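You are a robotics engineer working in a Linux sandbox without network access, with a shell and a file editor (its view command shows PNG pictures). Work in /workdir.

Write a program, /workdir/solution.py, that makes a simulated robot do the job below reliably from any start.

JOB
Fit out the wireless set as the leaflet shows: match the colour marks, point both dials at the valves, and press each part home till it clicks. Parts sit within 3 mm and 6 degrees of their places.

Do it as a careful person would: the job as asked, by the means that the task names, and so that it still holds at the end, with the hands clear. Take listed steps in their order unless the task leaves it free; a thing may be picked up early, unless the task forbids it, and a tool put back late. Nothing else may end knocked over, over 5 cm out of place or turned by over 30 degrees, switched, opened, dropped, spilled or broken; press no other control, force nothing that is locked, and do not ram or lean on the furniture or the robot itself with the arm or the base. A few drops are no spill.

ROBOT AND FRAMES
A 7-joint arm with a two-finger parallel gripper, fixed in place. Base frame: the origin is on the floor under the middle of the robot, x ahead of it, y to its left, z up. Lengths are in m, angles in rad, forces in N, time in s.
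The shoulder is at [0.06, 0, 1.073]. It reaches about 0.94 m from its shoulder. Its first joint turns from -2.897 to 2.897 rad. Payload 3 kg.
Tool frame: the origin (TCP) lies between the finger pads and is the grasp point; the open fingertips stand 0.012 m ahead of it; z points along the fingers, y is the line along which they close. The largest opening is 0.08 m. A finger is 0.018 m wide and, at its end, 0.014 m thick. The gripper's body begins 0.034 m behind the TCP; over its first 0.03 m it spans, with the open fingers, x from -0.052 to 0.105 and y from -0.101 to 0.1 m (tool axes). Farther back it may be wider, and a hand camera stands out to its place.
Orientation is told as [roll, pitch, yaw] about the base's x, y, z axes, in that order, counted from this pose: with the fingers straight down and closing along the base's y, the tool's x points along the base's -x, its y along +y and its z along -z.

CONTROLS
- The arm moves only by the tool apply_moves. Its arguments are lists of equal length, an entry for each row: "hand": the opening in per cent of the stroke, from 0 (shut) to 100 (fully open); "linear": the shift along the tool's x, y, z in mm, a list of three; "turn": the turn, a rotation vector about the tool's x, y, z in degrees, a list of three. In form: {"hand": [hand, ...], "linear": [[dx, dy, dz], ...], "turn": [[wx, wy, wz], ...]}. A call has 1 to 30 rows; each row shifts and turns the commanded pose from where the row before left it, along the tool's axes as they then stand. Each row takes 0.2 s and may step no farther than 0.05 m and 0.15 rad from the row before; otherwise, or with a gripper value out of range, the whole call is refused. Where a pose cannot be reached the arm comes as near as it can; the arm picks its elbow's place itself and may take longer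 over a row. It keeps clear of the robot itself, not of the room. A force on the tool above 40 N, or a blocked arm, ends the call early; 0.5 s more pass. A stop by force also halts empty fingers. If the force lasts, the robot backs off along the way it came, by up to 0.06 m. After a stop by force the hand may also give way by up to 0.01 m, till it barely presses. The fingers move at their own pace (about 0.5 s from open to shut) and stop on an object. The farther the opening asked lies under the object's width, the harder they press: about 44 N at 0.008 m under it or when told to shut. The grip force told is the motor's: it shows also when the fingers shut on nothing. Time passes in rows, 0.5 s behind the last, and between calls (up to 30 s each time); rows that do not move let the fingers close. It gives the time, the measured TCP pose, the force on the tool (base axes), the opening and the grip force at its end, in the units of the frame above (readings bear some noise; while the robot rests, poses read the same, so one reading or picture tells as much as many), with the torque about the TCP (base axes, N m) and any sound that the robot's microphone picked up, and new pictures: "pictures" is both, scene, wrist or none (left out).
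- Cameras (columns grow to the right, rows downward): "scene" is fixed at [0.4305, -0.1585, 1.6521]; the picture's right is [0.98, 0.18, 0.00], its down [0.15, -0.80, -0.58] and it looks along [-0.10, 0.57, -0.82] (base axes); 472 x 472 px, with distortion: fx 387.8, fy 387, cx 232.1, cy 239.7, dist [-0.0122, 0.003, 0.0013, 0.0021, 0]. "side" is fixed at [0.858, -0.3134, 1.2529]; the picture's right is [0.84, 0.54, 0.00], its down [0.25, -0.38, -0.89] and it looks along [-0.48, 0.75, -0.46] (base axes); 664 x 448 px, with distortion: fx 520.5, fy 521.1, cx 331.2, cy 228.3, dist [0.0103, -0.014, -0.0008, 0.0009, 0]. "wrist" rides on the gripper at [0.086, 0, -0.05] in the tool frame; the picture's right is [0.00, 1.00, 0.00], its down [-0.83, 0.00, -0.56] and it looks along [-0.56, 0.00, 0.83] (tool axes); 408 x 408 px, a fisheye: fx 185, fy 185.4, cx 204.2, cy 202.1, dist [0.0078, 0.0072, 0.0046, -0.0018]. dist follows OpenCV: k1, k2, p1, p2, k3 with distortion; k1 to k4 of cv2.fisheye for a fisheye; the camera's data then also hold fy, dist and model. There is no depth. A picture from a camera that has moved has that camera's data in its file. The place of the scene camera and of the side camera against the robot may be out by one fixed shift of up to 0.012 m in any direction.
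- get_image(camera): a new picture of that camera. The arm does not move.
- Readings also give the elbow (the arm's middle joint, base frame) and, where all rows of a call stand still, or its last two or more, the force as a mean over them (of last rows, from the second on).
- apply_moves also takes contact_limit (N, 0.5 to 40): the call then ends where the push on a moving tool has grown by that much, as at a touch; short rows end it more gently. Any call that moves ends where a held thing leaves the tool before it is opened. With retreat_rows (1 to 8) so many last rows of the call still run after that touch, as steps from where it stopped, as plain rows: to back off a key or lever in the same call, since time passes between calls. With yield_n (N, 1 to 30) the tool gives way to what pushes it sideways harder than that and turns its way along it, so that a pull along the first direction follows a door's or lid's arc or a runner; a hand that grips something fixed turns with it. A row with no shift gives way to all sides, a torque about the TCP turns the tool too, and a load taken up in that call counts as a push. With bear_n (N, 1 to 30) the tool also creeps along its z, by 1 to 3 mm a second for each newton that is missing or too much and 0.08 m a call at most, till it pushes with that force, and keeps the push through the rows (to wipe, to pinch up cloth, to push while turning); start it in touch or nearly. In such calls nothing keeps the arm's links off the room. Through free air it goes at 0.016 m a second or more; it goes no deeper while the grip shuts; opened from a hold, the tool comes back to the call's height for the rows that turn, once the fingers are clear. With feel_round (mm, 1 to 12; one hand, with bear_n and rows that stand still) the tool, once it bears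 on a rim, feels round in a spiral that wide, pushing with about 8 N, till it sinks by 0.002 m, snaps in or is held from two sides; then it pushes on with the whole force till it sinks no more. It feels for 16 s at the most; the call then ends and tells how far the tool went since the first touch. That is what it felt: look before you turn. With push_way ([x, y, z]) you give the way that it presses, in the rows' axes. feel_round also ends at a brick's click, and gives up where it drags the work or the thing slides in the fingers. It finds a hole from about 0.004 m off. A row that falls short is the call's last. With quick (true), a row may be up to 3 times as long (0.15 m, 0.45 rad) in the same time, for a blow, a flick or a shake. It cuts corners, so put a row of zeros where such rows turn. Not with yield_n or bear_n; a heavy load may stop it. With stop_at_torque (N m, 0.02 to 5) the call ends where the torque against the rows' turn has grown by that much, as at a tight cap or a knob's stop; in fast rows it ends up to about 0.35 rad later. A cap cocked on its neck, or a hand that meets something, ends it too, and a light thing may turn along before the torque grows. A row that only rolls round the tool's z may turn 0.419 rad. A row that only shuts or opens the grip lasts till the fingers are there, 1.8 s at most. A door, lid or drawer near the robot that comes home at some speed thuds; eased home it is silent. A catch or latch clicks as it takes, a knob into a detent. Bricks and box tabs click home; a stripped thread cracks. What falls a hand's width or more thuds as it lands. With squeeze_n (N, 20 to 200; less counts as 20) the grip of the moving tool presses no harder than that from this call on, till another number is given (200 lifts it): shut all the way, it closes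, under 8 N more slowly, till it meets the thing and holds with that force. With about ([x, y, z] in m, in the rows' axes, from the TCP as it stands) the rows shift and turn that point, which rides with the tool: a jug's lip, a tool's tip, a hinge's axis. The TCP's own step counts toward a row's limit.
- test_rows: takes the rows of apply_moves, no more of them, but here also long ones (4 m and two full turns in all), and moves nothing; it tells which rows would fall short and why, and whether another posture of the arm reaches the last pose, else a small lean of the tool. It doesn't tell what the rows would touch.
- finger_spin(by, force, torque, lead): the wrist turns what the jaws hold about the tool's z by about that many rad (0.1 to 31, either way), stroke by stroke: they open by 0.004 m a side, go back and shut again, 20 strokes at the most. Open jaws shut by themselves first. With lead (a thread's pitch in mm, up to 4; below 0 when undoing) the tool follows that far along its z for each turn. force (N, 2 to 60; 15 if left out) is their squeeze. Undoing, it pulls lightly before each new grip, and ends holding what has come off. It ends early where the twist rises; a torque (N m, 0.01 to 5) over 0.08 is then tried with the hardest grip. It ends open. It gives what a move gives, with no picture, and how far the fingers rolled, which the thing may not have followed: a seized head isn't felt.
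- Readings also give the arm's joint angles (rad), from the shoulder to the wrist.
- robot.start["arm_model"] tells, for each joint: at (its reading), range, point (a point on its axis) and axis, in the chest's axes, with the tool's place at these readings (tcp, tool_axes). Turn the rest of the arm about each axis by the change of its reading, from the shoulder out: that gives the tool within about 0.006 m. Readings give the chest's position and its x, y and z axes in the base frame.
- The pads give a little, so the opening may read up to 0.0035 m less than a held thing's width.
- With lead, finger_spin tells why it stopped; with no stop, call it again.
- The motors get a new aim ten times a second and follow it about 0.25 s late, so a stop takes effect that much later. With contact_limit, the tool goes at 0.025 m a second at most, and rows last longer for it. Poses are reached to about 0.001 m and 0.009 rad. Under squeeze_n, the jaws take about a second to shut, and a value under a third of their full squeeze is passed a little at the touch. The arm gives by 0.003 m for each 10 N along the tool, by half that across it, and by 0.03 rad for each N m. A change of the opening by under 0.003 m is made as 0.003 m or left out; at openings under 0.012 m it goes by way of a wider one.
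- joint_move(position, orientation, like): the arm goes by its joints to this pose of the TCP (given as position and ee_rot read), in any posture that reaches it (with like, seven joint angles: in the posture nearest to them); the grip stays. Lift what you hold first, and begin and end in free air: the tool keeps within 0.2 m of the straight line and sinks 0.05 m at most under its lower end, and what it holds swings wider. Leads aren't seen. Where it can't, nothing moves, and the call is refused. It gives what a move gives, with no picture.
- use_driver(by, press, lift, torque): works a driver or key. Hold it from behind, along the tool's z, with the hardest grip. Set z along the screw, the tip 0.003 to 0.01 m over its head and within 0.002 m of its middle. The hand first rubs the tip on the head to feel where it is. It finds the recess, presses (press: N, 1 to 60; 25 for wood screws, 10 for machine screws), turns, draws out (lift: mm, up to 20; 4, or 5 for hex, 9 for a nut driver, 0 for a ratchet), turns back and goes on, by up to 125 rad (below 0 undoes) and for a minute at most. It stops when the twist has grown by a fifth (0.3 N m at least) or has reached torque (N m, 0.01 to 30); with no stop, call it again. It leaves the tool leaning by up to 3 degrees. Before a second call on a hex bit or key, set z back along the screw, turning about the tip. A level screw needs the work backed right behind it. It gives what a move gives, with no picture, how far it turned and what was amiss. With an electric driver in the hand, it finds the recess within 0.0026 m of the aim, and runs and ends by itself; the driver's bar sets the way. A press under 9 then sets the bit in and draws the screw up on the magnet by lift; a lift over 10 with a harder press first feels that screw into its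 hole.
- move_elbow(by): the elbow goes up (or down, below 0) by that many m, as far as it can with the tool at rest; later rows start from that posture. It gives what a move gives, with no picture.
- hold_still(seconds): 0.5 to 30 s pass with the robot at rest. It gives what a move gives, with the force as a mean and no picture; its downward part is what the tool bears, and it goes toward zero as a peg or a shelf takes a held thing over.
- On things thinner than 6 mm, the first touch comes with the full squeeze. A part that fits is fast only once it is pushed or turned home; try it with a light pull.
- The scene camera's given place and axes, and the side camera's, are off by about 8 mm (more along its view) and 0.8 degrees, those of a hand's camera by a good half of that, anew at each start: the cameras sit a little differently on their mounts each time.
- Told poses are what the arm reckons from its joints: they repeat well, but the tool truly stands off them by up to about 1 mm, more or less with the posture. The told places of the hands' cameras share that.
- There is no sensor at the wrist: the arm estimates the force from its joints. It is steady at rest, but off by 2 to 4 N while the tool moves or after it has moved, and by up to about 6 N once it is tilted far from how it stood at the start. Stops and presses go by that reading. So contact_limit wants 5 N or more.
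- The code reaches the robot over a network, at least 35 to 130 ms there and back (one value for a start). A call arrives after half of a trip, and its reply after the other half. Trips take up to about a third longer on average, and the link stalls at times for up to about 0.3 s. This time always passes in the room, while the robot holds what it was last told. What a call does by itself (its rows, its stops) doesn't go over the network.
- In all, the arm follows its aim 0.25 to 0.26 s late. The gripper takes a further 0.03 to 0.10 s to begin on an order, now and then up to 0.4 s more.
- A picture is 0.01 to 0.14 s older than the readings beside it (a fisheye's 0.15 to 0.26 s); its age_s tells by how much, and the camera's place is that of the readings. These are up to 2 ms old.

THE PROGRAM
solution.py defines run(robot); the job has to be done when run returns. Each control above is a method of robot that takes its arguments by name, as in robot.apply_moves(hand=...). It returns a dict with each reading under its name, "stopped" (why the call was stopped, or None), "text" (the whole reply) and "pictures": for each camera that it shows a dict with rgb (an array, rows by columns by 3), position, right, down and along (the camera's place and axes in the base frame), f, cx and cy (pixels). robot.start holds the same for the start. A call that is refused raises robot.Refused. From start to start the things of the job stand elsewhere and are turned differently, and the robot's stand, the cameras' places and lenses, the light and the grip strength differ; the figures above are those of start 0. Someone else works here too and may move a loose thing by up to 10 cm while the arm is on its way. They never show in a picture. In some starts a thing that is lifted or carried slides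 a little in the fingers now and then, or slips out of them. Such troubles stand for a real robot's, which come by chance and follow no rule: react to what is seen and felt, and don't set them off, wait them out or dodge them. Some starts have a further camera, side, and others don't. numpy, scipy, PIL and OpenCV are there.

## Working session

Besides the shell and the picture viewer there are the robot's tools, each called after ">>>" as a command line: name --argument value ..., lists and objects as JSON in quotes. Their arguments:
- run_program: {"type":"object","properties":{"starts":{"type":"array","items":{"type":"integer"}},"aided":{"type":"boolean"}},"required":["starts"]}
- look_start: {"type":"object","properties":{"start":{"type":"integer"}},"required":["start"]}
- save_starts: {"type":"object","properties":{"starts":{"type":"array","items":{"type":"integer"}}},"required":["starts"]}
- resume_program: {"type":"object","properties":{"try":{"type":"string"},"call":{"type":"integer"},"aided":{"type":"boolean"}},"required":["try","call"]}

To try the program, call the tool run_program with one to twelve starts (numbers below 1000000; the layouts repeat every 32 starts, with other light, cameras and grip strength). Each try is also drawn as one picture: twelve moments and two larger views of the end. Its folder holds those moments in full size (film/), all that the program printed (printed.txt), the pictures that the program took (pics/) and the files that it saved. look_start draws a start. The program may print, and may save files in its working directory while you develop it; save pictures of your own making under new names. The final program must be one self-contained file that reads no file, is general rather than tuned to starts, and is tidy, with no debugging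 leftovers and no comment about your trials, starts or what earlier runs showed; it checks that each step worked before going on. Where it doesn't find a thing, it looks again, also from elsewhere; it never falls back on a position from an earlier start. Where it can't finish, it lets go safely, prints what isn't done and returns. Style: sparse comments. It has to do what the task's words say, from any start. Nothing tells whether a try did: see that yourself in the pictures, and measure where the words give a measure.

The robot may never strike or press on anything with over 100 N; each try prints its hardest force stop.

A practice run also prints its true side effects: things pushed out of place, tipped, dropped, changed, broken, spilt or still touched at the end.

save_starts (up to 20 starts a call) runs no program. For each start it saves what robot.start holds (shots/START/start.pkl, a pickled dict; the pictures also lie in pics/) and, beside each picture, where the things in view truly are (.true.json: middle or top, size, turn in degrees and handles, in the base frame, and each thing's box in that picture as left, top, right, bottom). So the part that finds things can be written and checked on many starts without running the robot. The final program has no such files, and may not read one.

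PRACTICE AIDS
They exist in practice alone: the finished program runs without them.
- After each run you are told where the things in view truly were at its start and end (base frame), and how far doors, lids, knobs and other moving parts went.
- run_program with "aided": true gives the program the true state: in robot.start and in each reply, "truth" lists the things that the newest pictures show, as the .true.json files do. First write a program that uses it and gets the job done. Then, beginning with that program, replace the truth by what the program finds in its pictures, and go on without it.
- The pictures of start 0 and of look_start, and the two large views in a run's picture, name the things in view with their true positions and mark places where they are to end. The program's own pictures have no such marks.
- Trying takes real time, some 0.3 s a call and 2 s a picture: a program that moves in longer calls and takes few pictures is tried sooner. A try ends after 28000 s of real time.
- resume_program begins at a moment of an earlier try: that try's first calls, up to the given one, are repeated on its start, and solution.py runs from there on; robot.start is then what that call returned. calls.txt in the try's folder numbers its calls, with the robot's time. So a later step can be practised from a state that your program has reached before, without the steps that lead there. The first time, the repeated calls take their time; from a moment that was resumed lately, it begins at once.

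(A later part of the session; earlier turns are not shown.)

```bash
cd /workdir; cat src/f_arm.py src/h_bench.py devtail.py
```

```text
# ---------------------------------------------------------------- the arm

class Kinematics:
    def __init__(self, start):
        model = start["arm_model"]
        chest = Pose(start["chest position"], np.array(start["chest axes"]).T)
        self.zero = np.array(model["at"])
        self.low, self.high = np.array(model["range"]).T
        self.points, self.axes = chest(model["point"]), unit(model["axis"] @ chest.R.T)
        self.tool = chest @ Pose(model["tcp"], np.array(model["tool_axes"]).T)
        self.shoulder = self.points[1]

    def forward(self, q):
        """Tool places and axes, joint places and axes, for an array of postures."""
        R, t = np.broadcast_to(np.eye(3), (len(q), 3, 3)), np.zeros((len(q), 3))
        points, axes = [], []
        for point, axis, turn in zip(self.points, self.axes, (q - self.zero).T[..., None, None]):
            points.append(R @ point + t), axes.append(R @ axis)
            cross = np.cross(np.eye(3), axis)
            R = R @ (np.eye(3) + np.sin(turn) * cross + (1 - np.cos(turn)) * (cross @ cross))
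            t = points[-1] - R @ point
        return R @ self.tool.p + t, R @ self.tool.R, np.stack(points, 1), np.stack(axes, 1)

    def solve(self, poses, seeds=None):
        """Elbow-up postures for the poses and their room to the nearest limit (< 0: no way)."""
        p, R = poses.p, poses.R
        if seeds is None:
            q = np.tile([0, 0.4, 0, 1.9, 0, 1.1, 0.0], (len(p), 1))
            wrist = p - 0.2 * R[:, :, 2] - self.shoulder
            q[:, 0] = np.arctan2(wrist[:, 1], wrist[:, 0])
            _, now, _, axes = self.forward(q)
            change = R @ now.transpose(0, 2, 1)
            twist = Rotation.from_matrix(change).as_quat()
            q[:, 6] = 2 * np.arctan2((twist[:, :3] * axes[:, 6]).sum(1), twist[:, 3])
        else:
            q = np.array(seeds, float)
        for step in range(24):
            at, now, points, axes = self.forward(q)
            error = np.c_[p - at, 0.3 * rotvec(R @ now.transpose(0, 2, 1))]
            J = np.concatenate([np.cross(axes, at[:, None] - points), 0.3 * axes], 2)
            back = J @ np.linalg.inv(J.transpose(0, 2, 1) @ J + 1e-4 * np.eye(6))
            wish = -0.5 * q * (np.arange(7) == 2) * (step < 18)
            error -= np.einsum("nj,nji->ni", wish, J)
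            move = wish + np.einsum("nji,ni->nj", back, error)
            q += move / np.maximum(1, np.abs(move).max(1, keepdims=True) / 0.4)
            q[:, 3] = np.maximum(q[:, 3], 0.55)
        if seeds is None:
            middle = (self.low[6] + self.high[6]) / 2
            q[:, 6] = (q[:, 6] - middle + np.pi) % (2 * np.pi) + middle - np.pi
        room = np.minimum(np.minimum(q - self.low, self.high - q).min(1), q[:, 3] - 0.55)
        return q, np.where(np.linalg.norm(error, axis=1) < MM, room, -1.0)

    def raised(self, tool, joints, by):
        """The posture with the tool so much higher, or as high as the joints allow."""
        q, room = self.solve(tool.shifted(np.linspace(0, by, 9)[:, None] * EZ), [joints] * 9)
        i = np.r_[room[1:] > np.clip(room[0] / 2, 0, 0.04), False].argmin()
        return q[i] if room[i] > 0 else joints

    def tool_at(self, q):
        return Pose(*self.forward(q[None])[:2])[0]


class Trouble(Exception):
    """Things are not as they were taken to be."""


class Arm:
    CAMERA, SIGHT = np.array([0.086, 0, -0.05]), np.array([-0.56, 0, 0.83])

    def __init__(self, robot):
        self.robot, self.reading = robot, robot.start
        self.kinematics = Kinematics(robot.start)
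        self.aim, self.opening = self.pose, 0.08
        self.mount, self.clicked = Pose(), False

    @property
    def pose(self):
        turn = Rotation.from_euler("xyz", self.reading["ee_rot"]).as_matrix()
        return Pose(self.reading["position"], turn @ DOWN)

    @property
    def joints(self):
        return np.array(self.reading["joint angles"])

    @property
    def width(self):
        return self.reading["width"]

    @property
    def force(self):
        return np.array(self.reading["ft_force"])

    def take(self, reading, aim):
        self.reading = reading
        self.aim = self.pose if reading["stopped"] else aim
        self.clicked |= bool(re.search(r"heard:.*(snap|click)", reading["text"]))
        dev_reading(self) #dev
        return reading["stopped"]

    def follow(self, *poses, step=0.04, rest=0, **options):
        """Goes through the poses in straight lines; returns why it stopped, if it did."""
        path = [self.aim]
        for goal in poses:
            last = path[-1]
            count = int(np.ceil(max(np.linalg.norm(goal.p - last.p) / step, 1e-3,
                                    np.linalg.norm(rotvec(goal.R @ last.R.T)) / 0.14)))
            path += [last.towards(goal, (i + 1) / count) for i in range(count)]
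        path += [path[-1]] * rest
        rows = [a.inv() @ b for a, b in zip(path, path[1:])]
        for first in range(0, len(rows), 30):
            batch = rows[first:first + 30]
            reading = self.robot.apply_moves(
                hand=[float(self.opening / 0.08 * 100)] * len(batch),
                linear=[(row.p / MM).tolist() for row in batch],
                turn=[(rotvec(row.R) / DEG).tolist() for row in batch], **options)
            if self.take(reading, path[first + len(batch)]):
                return reading["stopped"]
        return None

    def lift_to(self, q):
        """Straight up to the height that the tool has in a posture."""
        by = self.kinematics.tool_at(q).p[2] - self.aim.p[2]
        return self.follow(self.aim.shifted(by * EZ)) if by > 2 * MM else None

    def swing(self, q):
        """Goes by the joints to a posture, in pieces that stray little from straight lines."""
        way, goal = np.linspace(self.joints, q, 21), self.kinematics.tool_at(q)
        p, R, _, _ = self.kinematics.forward(way)
        if (np.linalg.norm(p - np.linspace(p[0], p[-1], 21), axis=1).max() > 0.13
                or p[:, 2].min() < min(p[0, 2], p[-1, 2]) - 0.03):
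            self.swing(way[10])
            way, p, R = way[10:], p[10:], R[10:]
        angles = Rotation.from_matrix(goal.R @ DOWN).as_euler("xyz")
        try:
            stopped = self.take(self.robot.joint_move(
                position=goal.p.tolist(), orientation=angles.tolist(), like=q.tolist()), goal)
        except self.robot.Refused:
            note("refused", self.joints, q, str(sys.exc_info()[1])[:300]) #dev
            stopped = self.follow(*Pose(p, R)[2:-1:2], goal, step=0.03)
            if np.linalg.norm(self.pose.p - goal.p) > 0.01 or not alike(self.pose, goal, 5):
                stopped = stopped or "the arm fell short"
        if stopped:
            raise Trouble(stopped)

    def settle(self, goal, tolerance=0.45 * MM, **options):
        """Goes to a pose and takes out what error is left."""
        stopped = self.follow(goal, rest=1, **options)
        for _ in range(2):
            error = goal.p - self.pose.p
            if not stopped and tolerance < np.linalg.norm(error) < 4 * MM:
                stopped = self.follow(self.aim.shifted(error))
        return stopped

    def touch_down(self, goal, gently):
        """Goes to a pose from above, the last stretch slowly, and stops at a touch."""
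        steps = goal.shifted(np.arange(gently, -MM, -2 * MM)[:, None] * EZ)
        self.follow(*steps, contact_limit=6, rest=1)

    def feel(self, width):
        """Bears down and feels round for a hole, in a spiral of so many mm."""
        self.follow(rest=1, bear_n=12, feel_round=width, push_way=(-self.aim.R[2]).tolist())
        self.aim = self.pose

    def press(self, limit, lowest):
        """Pushes straight down, giving way to the sides, till it clicks."""
        while not self.clicked and self.force[2] < limit - 1.5 and self.pose.p[2] > lowest:
            aside = self.force * [1, 1, 0]
            aside *= 0.25 * (np.linalg.norm(aside) > 1.5)
            down = np.clip((limit - self.force[2]) / 2.2, 1.5, 5)
            stopped = self.follow(self.aim.shifted((aside - down * EZ) * MM), step=0.003)
            note("press", (self.pose.p[2] - lowest) / MM, self.force, (self.pose.p - self.aim.p) / MM) #dev
            if stopped or self.pose.p[2] - self.aim.p[2] > 0.035:
                break

    def ease(self):
        self.follow(Pose(self.pose.p, self.aim.R))

    def grip(self, opening):
        if abs(opening - self.opening) > 0.5 * MM:
            self.opening = float(np.clip(opening, 0, 0.08))
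            self.follow(rest=1)

    def look(self):
        picture = self.robot.get_image(camera="wrist")["pictures"]["wrist"]
        return View(picture, self.mount, self.pose, self.width)


class Part:
    def __init__(self, kind, pose, merit=1.0):
        self.kind, self.pose, self.shape = kind, levelled(kind, pose), SHAPES[kind]
        self.merit, self.moves, self.inspected = merit, 0, False

    @property
    def middle(self):
        return self.pose(KINDS[self.kind].middle)


class Bench:
    """What is known of the table, and which move comes next."""

    def __init__(self, kinematics, chassis):
        self.kinematics, self.chassis = kinematics, chassis
        self.terrain, self.stale = Terrain(chassis), False
        self.loose, self.fitted, self.failures = [], [], []

    def missing(self):
        return [place for step in STEPS for place in step if place not in self.fitted]

    def fixed(self, more=()):
        return [(SET, self.chassis), (PLINTH, self.chassis)] + [
            (SHAPES[kind], self.chassis @ seat) for kind, seat in [*self.fitted, *more]]

    def things(self, *without):
        return self.fixed() + [(part.shape, part.pose) for part in self.loose if part not in without]

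    def room(self, *without):
        return Room(self.terrain, self.things(*without), self.kinematics, self.failures)

    def order(self, step):
        """The seats of a step from the end that leaves the hand the most room."""
        def cost(places):
            total = 0.0
            for i, (kind, seat) in enumerate(places):
                room = Room(self.terrain, self.fixed(places[:i]), self.kinematics)
                placings = room.placings(kind, self.chassis @ seat)
                total += min(usable(kind, placings, rest, 1).cost.min(initial=50) for rest in table_rests(kind))
            return total

        return min((step, step[::-1]), key=cost)

    def plan(self, kind, seat):
        """The next move towards filling a seat, and the part that it moves."""
        parts, seat = [part for part in self.loose if part.kind == kind], self.chassis @ seat
        placings = self.room(*parts).placings(kind, seat)
        if not parts or not len(placings.cost):
            return NO_MOVE, None
        least, options = placings.cost.min() + (kind in PLUGS), []

        def offer(part, move, extra):
            options.append((move._replace(cost=move.cost + extra), part))

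        def best():
            return min(options, key=lambda option: option[0].cost)

        rooms = {part: self.room(part) for part in parts}
        for part, room in rooms.items():
            offer(part, plan_fitting(room, kind, part.pose, seat, placings), -least)
        for part, room in rooms.items():
            if best()[0].cost < 5:
                break
            grasps = pinches(kind, part.pose)
            lifts = varied(room, grasps, part.pose, 12)
            offer(part, plan_staging(room, kind, part.pose, lifts, placings), 2 + 2 * part.moves - least)
            now, staging = lifts.cost.min(initial=np.inf), options[-1][0].cost
            if np.isinf(staging):
                offer(part, plan_tumble(room, kind, part.pose, lifts), 5)
            if now > 4:
                rest = min(staging - now, 8) if now < np.inf else 4
                offer(part, plan_drag(room, kind, part.pose, grasps), rest + 1.5 + 2 * (kind in VALVES))
            if now > 6 and best()[0].cost > 10:
                for other, move in self.clearings(part, grasps):
                    offer(other, move, rest + 2 + 3 * other.moves)
        return best()

    def clearings(self, part, grasps):
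        """Moves that take a neighbour out of the way of lifting a part."""
        def lifting(*without):
            return varied(self.room(part, *without), grasps, part.pose, 1).cost.min(initial=40)

        near = [other for other in self.loose
                if other is not part and np.linalg.norm(other.middle - part.middle) < 0.17]
        if not near or lifting(*near) > lifting() - 2:
            return
        for other in near:
            rest = [third for third in near if third is not other]
            left = min(lifting(other), lifting(*near) + 4 if lifting(*rest) > lifting(*near) + 2 else 30)
            room = self.room(other)
            lifts = varied(room, pinches(other.kind, other.pose), other.pose, 8)
            move = plan_staging(room, other.kind, other.pose, lifts)
            yield other, move._replace(cost=move.cost + left)


import sys, time, pickle, traceback
np.set_printoptions(precision=1, suppress=True, linewidth=170)
DEV = dict(robot=None, n=0, calls=0, t0=time.time(), truth=[], clock=0)
NAMES={'silver valve':'silver','blue valve':'blue','orange valve':'orange','red coil':'red','yellow coil':'yellow','green coil':'green','crystal detector':'detector','white link plug':'link','tuning dial':'dial','small cream knob':'knob'}
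MIDS=dict(link=6,detector=9,red=21,yellow=23,green=25,knob=10,dial=12,silver=43.5,blue=43.5,orange=43.5)
def note(*a): print('%4d %4.0f'%(DEV['calls'],time.time()-DEV['t0']),*[round(float(x),2) if isinstance(x,(float,np.floating)) else x for x in a],file=DEV['log'])
def dev_begin(robot):
    DEV['robot']=robot; DEV['log']=open('log.txt','w',buffering=1); DEV['t0']=time.time()
    for name in ('apply_moves','joint_move','get_image'):
        def wrap(f,name=name):
            def g(**k):
                DEV['calls']+=1; r=f(**k)
                if name=='get_image': DEV['truth']=r.get('truth',[])
                return r
            return g
        setattr(robot,name,wrap(getattr(robot,name)))
def dev_reading(arm):
    if (time.time()-DEV['t0']>DEV.get('limit',12000) or DEV['calls']>DEV.get('most',1400)) and not DEV.get('over'): DEV['over']=1; raise Abort()
    if DEV.get('joints'): note('   q',arm.joints,arm.pose.p*100)
    r=arm.reading; h=[l[:120] for l in r['text'].split('\n') if l.startswith('heard')]
    if r['stopped'] or h: note('  >>',str(r['stopped'])[:150],h,arm.force,'w',arm.width*1000)
def dev_true(kind,pose):
    c=pose(EZ*MIDS[kind]*MM); ts=[t for t in DEV['truth'] if NAMES.get(t['name'])==kind]
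    if not ts: return ''
    t=min(ts,key=lambda t:np.linalg.norm(c-t['centre']))
    return 'ERR %s tilt %.0f/%s'%((c-t['centre'])/MM,angle(pose.R[:,2],EZ)/DEG,t['tilt'])
def dev_crop(view,shape,poses,tag):
    P=[view.project(p(Edges(view,shape,p).points)) for p in poses]; c=view.project(poses[0](shape.skin(7)[0].mean(0)))
    lo=np.clip(c-70,0,408-140).astype(int); im=cv2.resize(view.rgb[lo[1]:lo[1]+140,lo[0]:lo[0]+140,::-1],None,fx=2.4,fy=2.4,interpolation=cv2.INTER_CUBIC)
    for px,col in zip(P,((255,0,255),(0,255,0))):
        for u in ((px-lo+.5)*2.4-.5).round().astype(int): cv2.circle(im,(int(u[0]),int(u[1])),0,col,-1)
    cv2.putText(im,'%d %s'%(DEV['calls'],tag),(2,12),0,.45,(0,255,255)); cv2.imwrite('m%04d_%s.png'%(DEV['calls'],tag.split()[0]),im)
def dev_pack(v): return (v.data,v.tool.p.copy(),v.tool.R.copy(),v.opening,v.mount.p.copy(),v.mount.R.copy())
def dev_dump(tag,job,views,**k):
    b=job.bench; T=b.terrain
    pickle.dump(dict(views=[dev_pack(v) for v in views],chassis=(b.chassis.p.copy(),b.chassis.R.copy()),frame=(T.frame.p.copy(),T.frame.R.copy()),terrain=(T.height.astype('f2'),T.boards,T.table),colour=job.colour,
        loose=[(p.kind,p.pose.p.copy(),p.pose.R.copy(),p.merit) for p in b.loose],fitted=[(k_,s.p.copy()) for k_,s in b.fitted],truth=DEV['truth'],**k),open('d%04d_%s.pkl'%(DEV['calls'],tag),'wb'))
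def dev_survey(job,views):
    S=job.bench.chassis; note('survey',len(views),' '.join('%s(%.0f,%.0f)%.0f'%(p.kind[:3],*(S.inv()(p.middle)/MM)[:2],p.merit*100) for p in job.bench.loose)); dev_dump('survey',job,views)
def dev_seen(tag,job,part,merits,pose,views):
    merit=merits[1]
    if pose is None: note(tag,part.kind,'NONE')
    else:
        q=matched(part.kind,pose,part.pose); note(tag,part.kind,*merits,'moved',(q(KINDS[part.kind].middle)-part.middle)/MM,np.linalg.norm(rotvec(q.R@part.pose.R.T))/DEG,dev_true(part.kind,pose))
    if views: dev_crop(views[-1],part.shape,[pose or part.pose],'%s %s %.2f'%(tag,part.kind,merit)); dev_dump(tag,job,views,part=(part.kind,part.pose.p.copy(),part.pose.R.copy()))
def dev_held(tag,job):
    if not DEV.get('extra',0): return
    v=job.arm.look(); p=job.held; e=job.arm.pose@p.pose; f,sh=fit_held(p.kind,e,v); R=v.tool.R
    note(tag,sh,'d',(f.p-e.p)@R/MM,rotvec(f.R@e.R.T)@R/DEG,'model',dev_true(p.kind,e)); dev_dump(tag,job,[v],part=(p.kind,e.p.copy(),e.R.copy()))
def dev_align(job,view,pose,share,near,seen,move):
    p=job.held; e=job.arm.pose@p.pose; S=job.bench.chassis; R=view.tool.R
    note('align',p.kind,share,'d',(pose.p-e.p)@R/MM,rotvec(pose.R@e.R.T)@R/DEG,'set',seen,((near@S.inv()@move.goal).p-move.goal.p)/MM,'model',dev_true(p.kind,e),'fit',dev_true(p.kind,pose))
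    dev_crop(view,p.shape,[pose],'align %s %.2f'%(p.kind,share)); dev_dump('align',job,[view],part=(p.kind,e.p.copy(),e.R.copy()),goal=(move.goal.p.copy(),move.goal.R.copy()))
def dev_desc(S,t):
    R=S.R.T@t.R; return '(az%.0f ln%.0f cam%+.0f)'%(np.arctan2(-R[1,2],-R[0,2])/DEG,np.arccos(min(-R[2,2],1))/DEG,np.arcsin(R[2,0])/DEG)
def dev_plan(job,kind,seat,m,part):
    S=job.bench.chassis
    if np.isinf(m.cost): dev_dump('noplan',job,[]); return note('PLAN none',kind,seat.p[0]*1000)
    what='fit' if m.seated else 'drag' if not m.width else 'stage' if part.kind==kind else 'park'
    note('PLAN',what,part.kind,(S.inv()(part.middle)/MM).round(),'->',(S.inv()(m.goal(KINDS[part.kind].middle))/MM).round()[:2],'c%.1f'%m.cost,dev_desc(S,m.start),dev_desc(S,m.end))
class Abort(BaseException): pass
def dev_trouble(job,t):
    note('TROUBLE',t)
    if not isinstance(t,Trouble): traceback.print_exc(file=DEV['log'])
    if job.troubles>=DEV.get('troubles',7): raise Abort()
def dev_stop(job):
    if 'steps' in DEV:
        global STEPS
        STEPS=tuple(STEPS[i] for i in DEV['steps'])
def dev_review(job):
    if not job.bench or job.held: return
    b=job.bench; V=[job.read(v) for v in job.tour(b.chassis,((0,-120,250,0,0),(0,-220,190,0,-25)))]; dev_dump('review',job,V); out=[]
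    for k,s in b.fitted:
        S=Search(V,b.terrain,[t for t in b.fixed() if np.linalg.norm(t[1].p-(b.chassis@s).p)>1e-3]); P=b.chassis@s
        p,sh=refine(SHAPES[k],P,V,stiffness(1,1),(4,3,2),S.neighbours(P),KINDS[k].middle,lenient=True); out.append('%s %.2f %s'%(k[:3],sh,(p.p-P.p)/MM)+(' ptr %.0f'%(rotvec(S.pointer(P,[0,1]).R@P.R.T)[2]/DEG) if k=='dial' else ''))
    note('review',*out); note('DONE',len(b.fitted),'troubles',job.troubles)
_run=run
def run(robot):
    try: _run(robot)
    except Abort: note('ABORT'); print('ABORT')
    except Exception: traceback.print_exc(file=DEV['log']); print('CRASH')
def dev_restore(robot,start,f):
    dev_begin(robot); first=pickle.load(open('/workdir/shots/%d/start.pkl'%start,'rb'))
    for k in ('arm_model','chest position','chest axes'): robot.start[k]=first[k]
    job=Job(robot); d=pickle.load(open('/workdir/runs/'+f,'rb')); b=job.bench=Bench(job.kinematics,Pose(*d['chassis'])); T=b.terrain=Terrain(Pose(*d['frame']))
    T.height,T.boards,T.table=d['terrain'][0].astype(float),d['terrain'][1],d['terrain'][2]; job.colour=d['colour']; job.arm.mount=Pose(*d['views'][0][4:6])
    b.loose=[Part(k,Pose(p,R),m) for k,p,R,m in d['loose']]
    b.fitted=[pl for pl in sum(STEPS,[]) if any(k==pl[0] and np.allclose(p,pl[1].p) for k,p in d['fitted'])]
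    job.arm.opening=min(0.08,job.arm.width); return job
```

```bash
cd /workdir; cat src/g_plan.py
```

```text
# ---------------------------------------------------------------- the hand and its grasps

def hull_points(shape, step):
    """Points over the boxes of a shape, their edges and corners included."""
    points = []
    for centre, half, _ in shape.boxes:
        ticks = [np.linspace(-1, 1, int(2 * h / (step * MM)) + 2) for h in half]
        grid = np.stack(np.meshgrid(*ticks), -1).reshape(-1, 3)
        points.append(centre + half * grid[np.abs(grid).max(1) == 1])
    return np.vstack(points)


def body_points():
    body = palm_shape().box("black", (-41.5, 0, -64), (23, 33, 38))
    body.box("white", (0, -55, -131), (70, 66, 38))
    camera = Pose(np.array([92.7, 0, -67.5]) * MM, rot(EY * -34 * DEG))
    stalk = np.linspace((30, 0, -95), (88, 0, -70), 10)[:, None] + 6 * np.vstack([np.eye(3), -np.eye(3)])
    wrist = round_shape("white", [(45, -230), (45, -112)])
    return np.vstack([hull_points(body, 11), stalk.reshape(-1, 3) * MM, wrist.skin(14)[0],
                      camera(hull_points(Shape().box("black", (0, 0, 0), (25, 25, 25)), 7))])


BODY, FINGERS = body_points(), hull_points(finger_shape(0.002), 6)


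def finger_points(opening):
    return FINGERS + np.sign(FINGERS) * EY * (np.asarray(opening)[..., None, None] / 2 - MM)


class Grasps(namedtuple("Grasps", "tool width cost")):
    """Tool poses in a part's frame, with the part's width there and what each costs."""

    def best(self, cost, count):
        order = np.argsort(cost)[:count]
        order = order[np.isfinite(cost[order])]
        return Grasps(self.tool[order], self.width[order], cost[order])


@lru_cache(None)
def fitting_grasps(kind):
    """Ways to hold a kind while it is pushed in; its symmetries give the others."""
    ways = []

    def add(x, z, width, cost, tilt, yaw=0, roll=0):
        tool = Pose(np.array([x, 0, z]) * MM, lean(yaw, tilt)).turned(rot(EX * roll * DEG), np.zeros(3))
        ways.append((tool.shifted(KINDS[kind].middle * (kind in COILS)), width * MM,
                     cost + abs(tilt) / 60 + abs(roll) / 20))

    def tip(tilt):
        return 12 * np.cos(tilt * DEG) + 9 * abs(np.sin(tilt * DEG))

    if kind == "knob":
        for tilt in range(-70, 71, 10):
            add(0, max(6 + tip(tilt), 11), 22, 0, tilt)
    elif kind == "dial":
        for yaw, tilt in product(range(0, 360, 15), range(-60, 61, 15)):
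            add(0, 8.5 + tip(tilt), 32, 0, tilt, yaw)
    elif kind in VALVES:
        for tilt, back in product(range(-65, 66, 5), (2.5, 6)):
            add(back * np.sin(tilt * DEG), 60 + back * np.cos(tilt * DEG), 40, back / 12, tilt)
    else:
        width = 2 * COILS[kind] if kind in COILS else 34
        heights = (4, 7) if kind in COILS else (17, 21) if kind == "link" else (20, 24)
        rolls = (0, -12, 12, -24, 24) if kind in COILS else (0,)
        tilts = (0, 15, 30, 35, 38, 41, 45, 50, 55, 60, 68)
        for z, tilt, side, roll in product(heights, tilts, (-1, 1), rolls):
            x = np.interp(tilt, (0, 35, 60, 90), (0, 8.5, 8.5, 6))
            drop = np.interp(tilt, (45, 90), (0, 4))
            add(side * x, z - drop, width, (z > heights[0]) * 0.3, side * tilt, roll=roll)
    tools, widths, costs = zip(*ways)
    return Grasps(stack(tools), np.array(widths), np.array(costs))


def table_rests(kind):
    """The poses in which a kind rests on the table, with its centre over the origin."""
    for rest in KINDS[kind].rests[kind in PLUGS:2 if kind in VALVES else 3]:
        height = rest.height - rest.R[2] @ KINDS[kind].middle if rest.height else 0
        yield Pose(np.r_[-rest.R[:2] @ centre_of(kind), height], rest.R)


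def usable(kind, grasps, rest, count):
    """The best of the grasps with which the hand clears the table at a rest."""
    tools = (rest @ symmetries(kind))[:, None] @ grasps.tool
    level = (np.abs(tools.R[..., 2, 1]) < 0.1) & (tools.R[..., 2, 2] < -0.3)
    low = np.where(level, (tools.R[..., 2, :] @ BODY.T).min(2) + tools.p[..., 2], 0).max(0)
    return grasps.best(np.where(low > 2 * MM, grasps.cost, np.inf), count)


@lru_cache(None)
def centre_of(kind):
    points, _, _, areas = SHAPES[kind].skin(2.5)
    return EZ * np.average(points[:, 2], weights=areas)


def pinches(kind, pose):
    """Any firm ways to lift a part as it lies."""
    points, normals, _, _ = SHAPES[kind].skin(2.5)
    centre, side = centre_of(kind), pose.R[:, 1 if abs(pose.R[2, 1]) < 0.7 else 0]
    yaw, tilt, roll = combinations(range(0, 180, 15), (-40, -30, -20, -10, 0, 10, 20, 30, 40),
                                   (0, -8, 8, -16, 16, -24, 24))
    along, back = combinations((0, -7, 7) + (-16, 16, -30, 30) * (kind in VALVES), (3, 7, 11, 15)) * MM
    axes = pose.R.T @ lean(yaw + np.arctan2(side[1], side[0]) / DEG + 90, tilt, roll)
    ways = []
    for R, cost in zip(axes, np.abs(tilt) / 60 + np.abs(roll) / 12):
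        local, facing = (points - centre) @ R, normals @ R[:, 1]
        x, z = np.abs(local[:, 0] - along[:, None]), local[:, 2] + back[:, None]
        pad, swept = (x < 7 * MM) & (z > -6 * MM) & (z < 10 * MM), (x < 13 * MM) & (z < 14 * MM)
        spots, skew, span = [], 0.0, 0.0
        for sign in (-1, 1):
            out = np.where(pad, sign * local[:, 1], -1)
            touch = out > out.max(1, keepdims=True) - 0.5 * MM
            touch = touch / touch.sum(1, keepdims=True)
            spots.append(touch @ local)
            skew = np.maximum(skew, np.arccos(np.clip(sign * touch @ facing, -1, 1)))
            span = np.maximum(span, np.where(swept, sign * local[:, 1], -1).max(1) - out.max(1))
        across = spots[1] - spots[0]
        skew = np.maximum(skew, np.arccos(unit(across)[:, 1])) / DEG
        for i in np.flatnonzero((skew < 24) & (span < 3 * MM) & (across[:, 1] > 0.012)
                                & ~((x < 0.024) & (z < -0.031)).any(1)):
            tool = Pose(centre + R @ [along[i], (spots[0] + spots[1])[i, 1] / 2, -back[i]], R)
            total = cost + (skew[i] / 14) ** 2 + abs(along[i]) / 0.015 + back[i] / 0.012
            ways += [(tool @ spin, across[i, 1] + 2 * span[i], total) for spin in spins(2)]
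    tools, widths, costs = zip(*ways)
    return Grasps(stack(tools), np.array(widths), np.array(costs))


# ---------------------------------------------------------------- planning

class Room:
    """What the hand has to keep clear of, and what a pose of the tool costs."""

    MARGINS = np.array([0, 2, 4, 8, 14, 24]) * MM
    PENALTIES = np.array([np.inf, 7, 3, 1.2, 0.5, 0.15, 0])
    GAPS = {0.018: 0, 0.011: 0.5, 0.007: 2}

    def __init__(self, terrain, things, kinematics, failures=()):
        self.terrain, self.kinematics, self.failures = terrain, kinematics, failures
        self.cell = terrain.CELL / 2
        self.onto = terrain.frame.inv().shifted(np.r_[self.cell - terrain.CORNER, 0])
        self.height = np.kron(terrain.floor(), np.ones((2, 2))).astype(np.float32)
        for shape, pose in things:
            points = (self.onto @ pose)(shape.skin(1.5)[0])
            np.maximum.at(self.height.ravel(), self.cells(points), points[:, 2])
        grown = [cv2.dilate(self.height, disc(round(margin / self.cell))) for margin in self.MARGINS]
        self.maps = [heights.ravel() + MM + margin / 4 for heights, margin in zip(grown, self.MARGINS)]

    def cells(self, points):
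        rows, columns = self.height.shape
        i, j = ((points[..., axis] / self.cell).astype(np.int32) for axis in (0, 1))
        return np.clip(i, 0, rows - 1) * columns + np.clip(j, 0, columns - 1)

    def clearance(self, poses, points, graze=False):
        """How many of the MARGINS the points keep at each pose; with graze, not from the table."""
        kept = np.zeros(len(poses.p), int)
        for some in np.array_split(np.arange(len(kept)), len(kept) // 200 + 1):
            world = (self.onto @ poses[some])(points[some] if points.ndim > 2 else points)
            cells, z, left = self.cells(world), world[..., 2], np.arange(len(some))
            z = np.where(z > 1.5 * MM, np.maximum(z, 8 * MM), 0) if graze else z
            for heights in self.maps:
                left = left[(z[left] > heights[cells[left]]).all(1)]
                kept[some[left]] += 1
        return kept

    def forearm(self, q):
        _, _, points, axes = self.kinematics.forward(q)
        wrist, back = points[:, 5], unit(points[:, 3] - points[:, 5])
        centres = [wrist + 0.1 * along * back + 0.05 * side * axes[:, 5]
                   for along, side in ((0, -1), (0, 1), (1, -1), (1, 1), (2, 0))]
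        balls = np.stack(centres, 1)[:, :, None] + 0.062 * SIGHTS[:70:2]
        return self.clearance(Pose(np.zeros((len(q), 3))), balls.reshape(len(q), 175, 3))

    def costs(self, tools, widths, gaps=None):
        """The cost of each tool pose (inf where it cannot be taken) and the opening for it."""
        size, gaps = tools.p.shape[:-1], gaps or self.GAPS
        tools = Pose(tools.p.reshape(-1, 3), tools.R.reshape(-1, 3, 3))
        widths = np.broadcast_to(widths, size).ravel()
        cost, opening = np.full(len(widths), np.inf), widths.astype(float)
        free = np.flatnonzero((tools.R[:, 2, 2] < -0.3) & (np.abs(tools.R[:, 2, 1]) < 0.55))
        free = free[self.clearance(tools[free], BODY[::13]) > 0]
        for gap, penalty in gaps.items():
            some = free[(cost[free] > penalty) & (widths[free] + gap <= 0.08)]
            kept = self.clearance(tools[some], finger_points(widths[some] + gap), graze=True)
            better = self.PENALTIES[kept] + penalty < cost[some]
            cost[some[better]] = self.PENALTIES[kept[better]] + penalty
            opening[some[better]] = widths[some[better]] + gap
        free = np.flatnonzero(np.isfinite(cost))
        cost[free] += self.PENALTIES[self.clearance(tools[free], BODY)]
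        free = np.flatnonzero(np.isfinite(cost))
        if len(free):
            q, room = self.kinematics.solve(tools[free])
            cost[free] += (self.PENALTIES[self.forearm(q)] + 3 * np.abs(tools.R[free, 2, 1])
                           + np.interp(room, (0.02, 0.1, 0.25, 0.5), (4, 1.5, 0.4, 0), left=np.inf)
                           + np.interp(q[:, 5], (-0.3, 0, 0.2, 0.5), (1, 1.5, 0.5, 0)))
        for failed in self.failures:
            apart = np.linalg.norm((tools.p - failed.p) * [1, 1, 0.15], axis=1)
            cost += 3 * (alike(tools, failed, 18) & (apart < 0.013))
        return cost.reshape(size), opening.reshape(size)

    def holds(self, grasps, poses, gaps=None):
        """Costs and openings of each grasp (columns) on a part at each pose (rows)."""
        return self.costs(poses[:, None] @ grasps.tool, grasps.width, gaps)

    def placings(self, kind, seat):
        """The fitting grasps, with what they cost at a seat."""
        grasps = fitting_grasps(kind)
        cost = self.holds(grasps, seat @ symmetries(kind), SEAT_GAPS)[0].min(0)
        return grasps.best(grasps.cost + cost, 200)

    def open_spots(self, count):
        """Places on the table with the most room around them, within easy reach."""
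        terrain = self.terrain
        free = (self.height[::2, ::2] < 5 * MM) & terrain.table
        room = cv2.distanceTransform(np.uint8(free), cv2.DIST_L2, 5) * terrain.CELL
        places = terrain.points(np.ones_like(free), 0).reshape(*free.shape, 3)
        reach = np.linalg.norm((places - self.kinematics.shoulder)[..., :2], axis=2)
        awkward = 0.2 * np.abs(reach - 0.54) + 0.04 * np.abs(terrain.places[..., 0])
        merit = np.where(room > 0.045, np.minimum(room, 0.085) - awkward, -np.inf)
        while count and np.isfinite(merit.max()):
            spot, count = places[np.unravel_index(merit.argmax(), merit.shape)], count - 1
            merit[np.linalg.norm(places - spot, axis=2) < 0.09] = -np.inf
            yield spot

    def passes(self, q, points):
        """How many of the MARGINS the arm keeps on the way through these postures."""
        way = np.vstack([np.linspace(a, b, int(np.abs(a - b).max() / 0.04) + 2) for a, b in zip(q, q[1:])])
        tools = Pose(*self.kinematics.forward(way)[:2])
        return min(self.clearance(tools.shifted(-0.015 * EZ), points).min(), self.forearm(way).min())

    def routes(self, ends, joints, points):
        """Ways up, across and down between two poses, each as four postures."""
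        arm = self.kinematics
        postures = joints, arm.solve(ends[1:])[0][0]
        low = ends(points)[..., 2].min(1) - self.terrain.frame.p[2]
        outwards = (ends.p - arm.shoulder) * [1, 1, 0]
        reach = np.linalg.norm(outwards, axis=1, keepdims=True)
        for radius, height in product((1, 0.62, 0.5), (0.06, 0.11, 0.16, 0.21)):
            up = np.maximum(height - low, 0)
            first, last = map(arm.raised, ends, postures, up)
            high = ends.shifted(up[:, None] * EZ + np.minimum(radius / reach - 1, 0) * outwards)
            q, slack = arm.solve(high, postures)
            if slack.min() > 0.01:
                yield np.vstack([first, q, last])
        for back in np.outer((0.2, 0.4, 0.6), np.arange(7) == 1):  # the whole arm tipped back
            yield np.vstack([first, first - back, last - back, last])

    def route(self, ends, joints, points):
        """The clearest of those ways, and how many of the MARGINS it keeps."""
        best, arm = (None, 0), self.kinematics
        for q in self.routes(ends, joints, points):
            if ((q > arm.low) & (q < arm.high))[2:].all():
                best = max(best, (q, self.passes(q, points)), key=lambda route: route[1])
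            if best[1] == len(self.MARGINS):
                break
        return best


SEAT_GAPS = {0.011: 0, 0.007: 0.5, 0.005: 1.5}

# The tool takes a part of this width at start and leaves it at end; a drag has no width.
Move = namedtuple("Move", "cost width start opening end release goal seated")
NO_MOVE = Move(np.inf, *[None] * 7)


def cheapest(moves):
    return min([NO_MOVE, *moves], key=lambda move: move.cost)


def plan_fitting(room, kind, pose, seat, placings):
    """From where a part lies to its seat, in one grasp."""
    starts, ends = pose @ symmetries(kind), seat @ symmetries(kind)
    picks, openings = room.holds(placings, starts)
    total = picks + placings.cost
    if not np.isfinite(total).any():
        return NO_MOVE
    i, way = np.unravel_index(total.argmin(), total.shape)
    tool = placings.tool[way]
    places, releases = room.costs(ends @ tool, placings.width[way], SEAT_GAPS)
    j = places.argmin()
    return Move(total[i, way], placings.width[way], starts[i] @ tool, openings[i, way],
                ends[j] @ tool, releases[j], ends[j], True)


def varied(room, grasps, pose, count):
    """A few cheap grasps of a part at a pose that differ from each other."""
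    cost = grasps.cost + room.holds(grasps, pose[None])[0][0]
    chosen, ranking = np.full(len(cost), np.inf), cost.copy()
    for _ in range(count):
        i = ranking.argmin()
        chosen[i], ranking[i] = cost[i], np.inf
        ranking += alike(grasps.tool, grasps.tool[i], 26)
    return grasps.best(chosen, count)


def plan_staging(room, kind, pose, lifts, placings=None):
    """From where a part lies to an open spot, so that it can be fitted from there."""
    moves = []
    for spot, rest in product(list(room.open_spots(3)), table_rests(kind)) if len(lifts.cost) else ():
        goals = Pose(spot, room.terrain.frame.R) @ spins(24) @ rest
        costs, releases = room.holds(lifts, goals.shifted(EZ * MM))
        costs += lifts.cost + angle(rest.R[2], pose.R[2]) + (kind in VALVES and rest.R[2, 2] > 0.5)
        some = np.flatnonzero(np.isfinite(costs.min(1)))
        if placings and len(some):
            then = usable(kind, placings, rest, 12)
            again = room.costs((goals[some, None] @ symmetries(kind))[:, :, None] @ then.tool, then.width)[0]
            costs[some] += (again + then.cost).min((1, 2), initial=np.inf)[:, None]
        i, way = np.unravel_index(costs.argmin(), costs.shape)
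        start, end = pose @ lifts.tool[way], goals[i] @ lifts.tool[way]
        opening = room.costs(start[None], lifts.width[way])[1][0]
        moves.append(Move(costs[i, way], lifts.width[way], start, opening, end, releases[i, way],
                          goals[i], False))
    return cheapest(moves)


def plan_tumble(room, kind, pose, lifts):
    """From where a part lies to an open spot, tipped so that it falls towards a way to rest."""
    R = lean(*combinations(range(0, 360, 30), range(-40, 61, 10), (0, -20, 20, -30, 30)))
    rests = np.array([rest.R[2] for rest in table_rests(kind)]) @ symmetries(kind).R
    moves = []
    for spot, (tool, width, cost) in product(list(room.open_spots(2)), zip(*lifts)):
        goals = Pose(R=R) @ tool.inv()
        up = spot - goals(SHAPES[kind].skin(3)[0])[..., 2].min(1)[:, None] * EZ
        askew = np.arccos(np.clip((goals.R[:, 2] @ rests.reshape(-1, 3).T).max(1), -1, 1))
        costs, releases = room.costs(Pose(up, R), width)
        costs += cost + 20 * askew
        i, opening = costs.argmin(), room.costs((pose @ tool)[None], width)[1][0]
        moves.append(Move(costs[i], width, pose @ tool, opening, Pose(up[i], R[i]), releases[i],
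                          goals[i].shifted(up[i]), False))
    return cheapest(moves)


def fingertips(places):
    """Tool poses that set the shut fingertips on one of the places, and how awkward each is."""
    which, yaw, tilt = combinations(range(len(places)), range(0, 360, 15), (0, 10, 20, 30, 40, 48, -10, -20))
    R = lean(yaw, tilt)
    reach = 0.012 * R[:, :, 2] - 0.009 * np.sign(tilt)[:, None] * R[:, :, 0]
    return Pose(places[which.astype(int)] - reach, R), np.abs(tilt) / 60 + 1.5 * which


def plan_drag(room, kind, pose, grasps):
    """Shut fingertips on top of a part slide it to where it can be lifted, or on the way there."""
    points = pose(SHAPES[kind].skin(3)[0])
    if points[:, 2].min() > room.terrain.frame.p[2] + 12 * MM or pose.R[2, 2] > 0.9 and kind in PLUGS + VALVES:
        return NO_MOVE
    centre = pose(EZ * 0.016 if kind in COILS else KINDS[kind].middle)
    top = points[points[:, 2] > points[:, 2].max() - 1.5 * MM]
    nearest = top[np.linalg.norm(top - room.kinematics.shoulder, axis=1).argmin()]
    centre[2] = points[np.linalg.norm((points - centre)[:, :2], axis=1) < 0.012, 2].max()
    touches = np.array([centre, nearest + 3 * MM * unit(top.mean(0) - nearest)])
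    hands, awkward = fingertips(touches[:1 + (kind in PLUGS)])

    def effort(tools):
        return room.costs(tools.shifted(-MM * EZ), 0, {0: 0})[0]

    starts = effort(hands) + awkward
    some = np.argsort(starts)[:24]
    hands, starts = hands[some], starts[some]

    if kind in VALVES:  # it would roll out from under the fingers if drawn sideways
        heading, length = combinations((-7, 0, 7, 173, 180, 187), (12, 24, 40, 55))
    else:
        heading, length = combinations(range(0, 360, 15), (12, 24, 40, 60, 90, 130))
    heading = heading * DEG + np.arctan2(pose.R[1, 2], pose.R[0, 2])
    shifts = np.c_[np.cos(heading), np.sin(heading), 0 * heading] * length[:, None] * MM
    swept = room.onto(points + shifts[:, None, None] * np.linspace(0, 1, 14)[:, None, None])
    overlap = (np.maximum(swept[..., 2], 8 * MM) < room.maps[0][room.cells(swept)]).mean(2)
    fine = (np.diff(overlap) < 0.01).all(1) & (overlap[:, -1] <= overlap[:, 0] / 2)
    shifts = shifts[fine & room.terrain.exposed()[room.terrain.cells(centre + shifts)]]
    way = np.max([effort(hands.shifted(share * shifts[:, None])) for share in (0.33, 0.67, 1)], 0)
    way = 0.6 * np.maximum(way, starts) + 0.1 * (way + starts) + np.linalg.norm(shifts, axis=1)[:, None] / 0.08
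    some = np.flatnonzero(np.isfinite(way.min(1)))
    if not len(some):
        return NO_MOVE
    grasps = grasps.best(np.where(np.arange(len(grasps.cost)) % 5 == 0, grasps.cost, np.inf), 150)
    lifted = (room.holds(grasps, pose.shifted(shifts[some]))[0] + grasps.cost).min(1, initial=np.inf)
    reach = np.linalg.norm((centre + shifts[some] - room.kinematics.shoulder)[:, :2], axis=1)
    total = way[some] + np.minimum(lifted, 18 + 80 * np.maximum(reach - 0.7, 0))[:, None]
    i, hand = np.unravel_index(total.argmin(), total.shape)
    shift = shifts[some[i]]
    return Move(total[i, hand], 0, hands[hand], 0, hands[hand].shifted(shift), 0, pose.shifted(shift), False)
```

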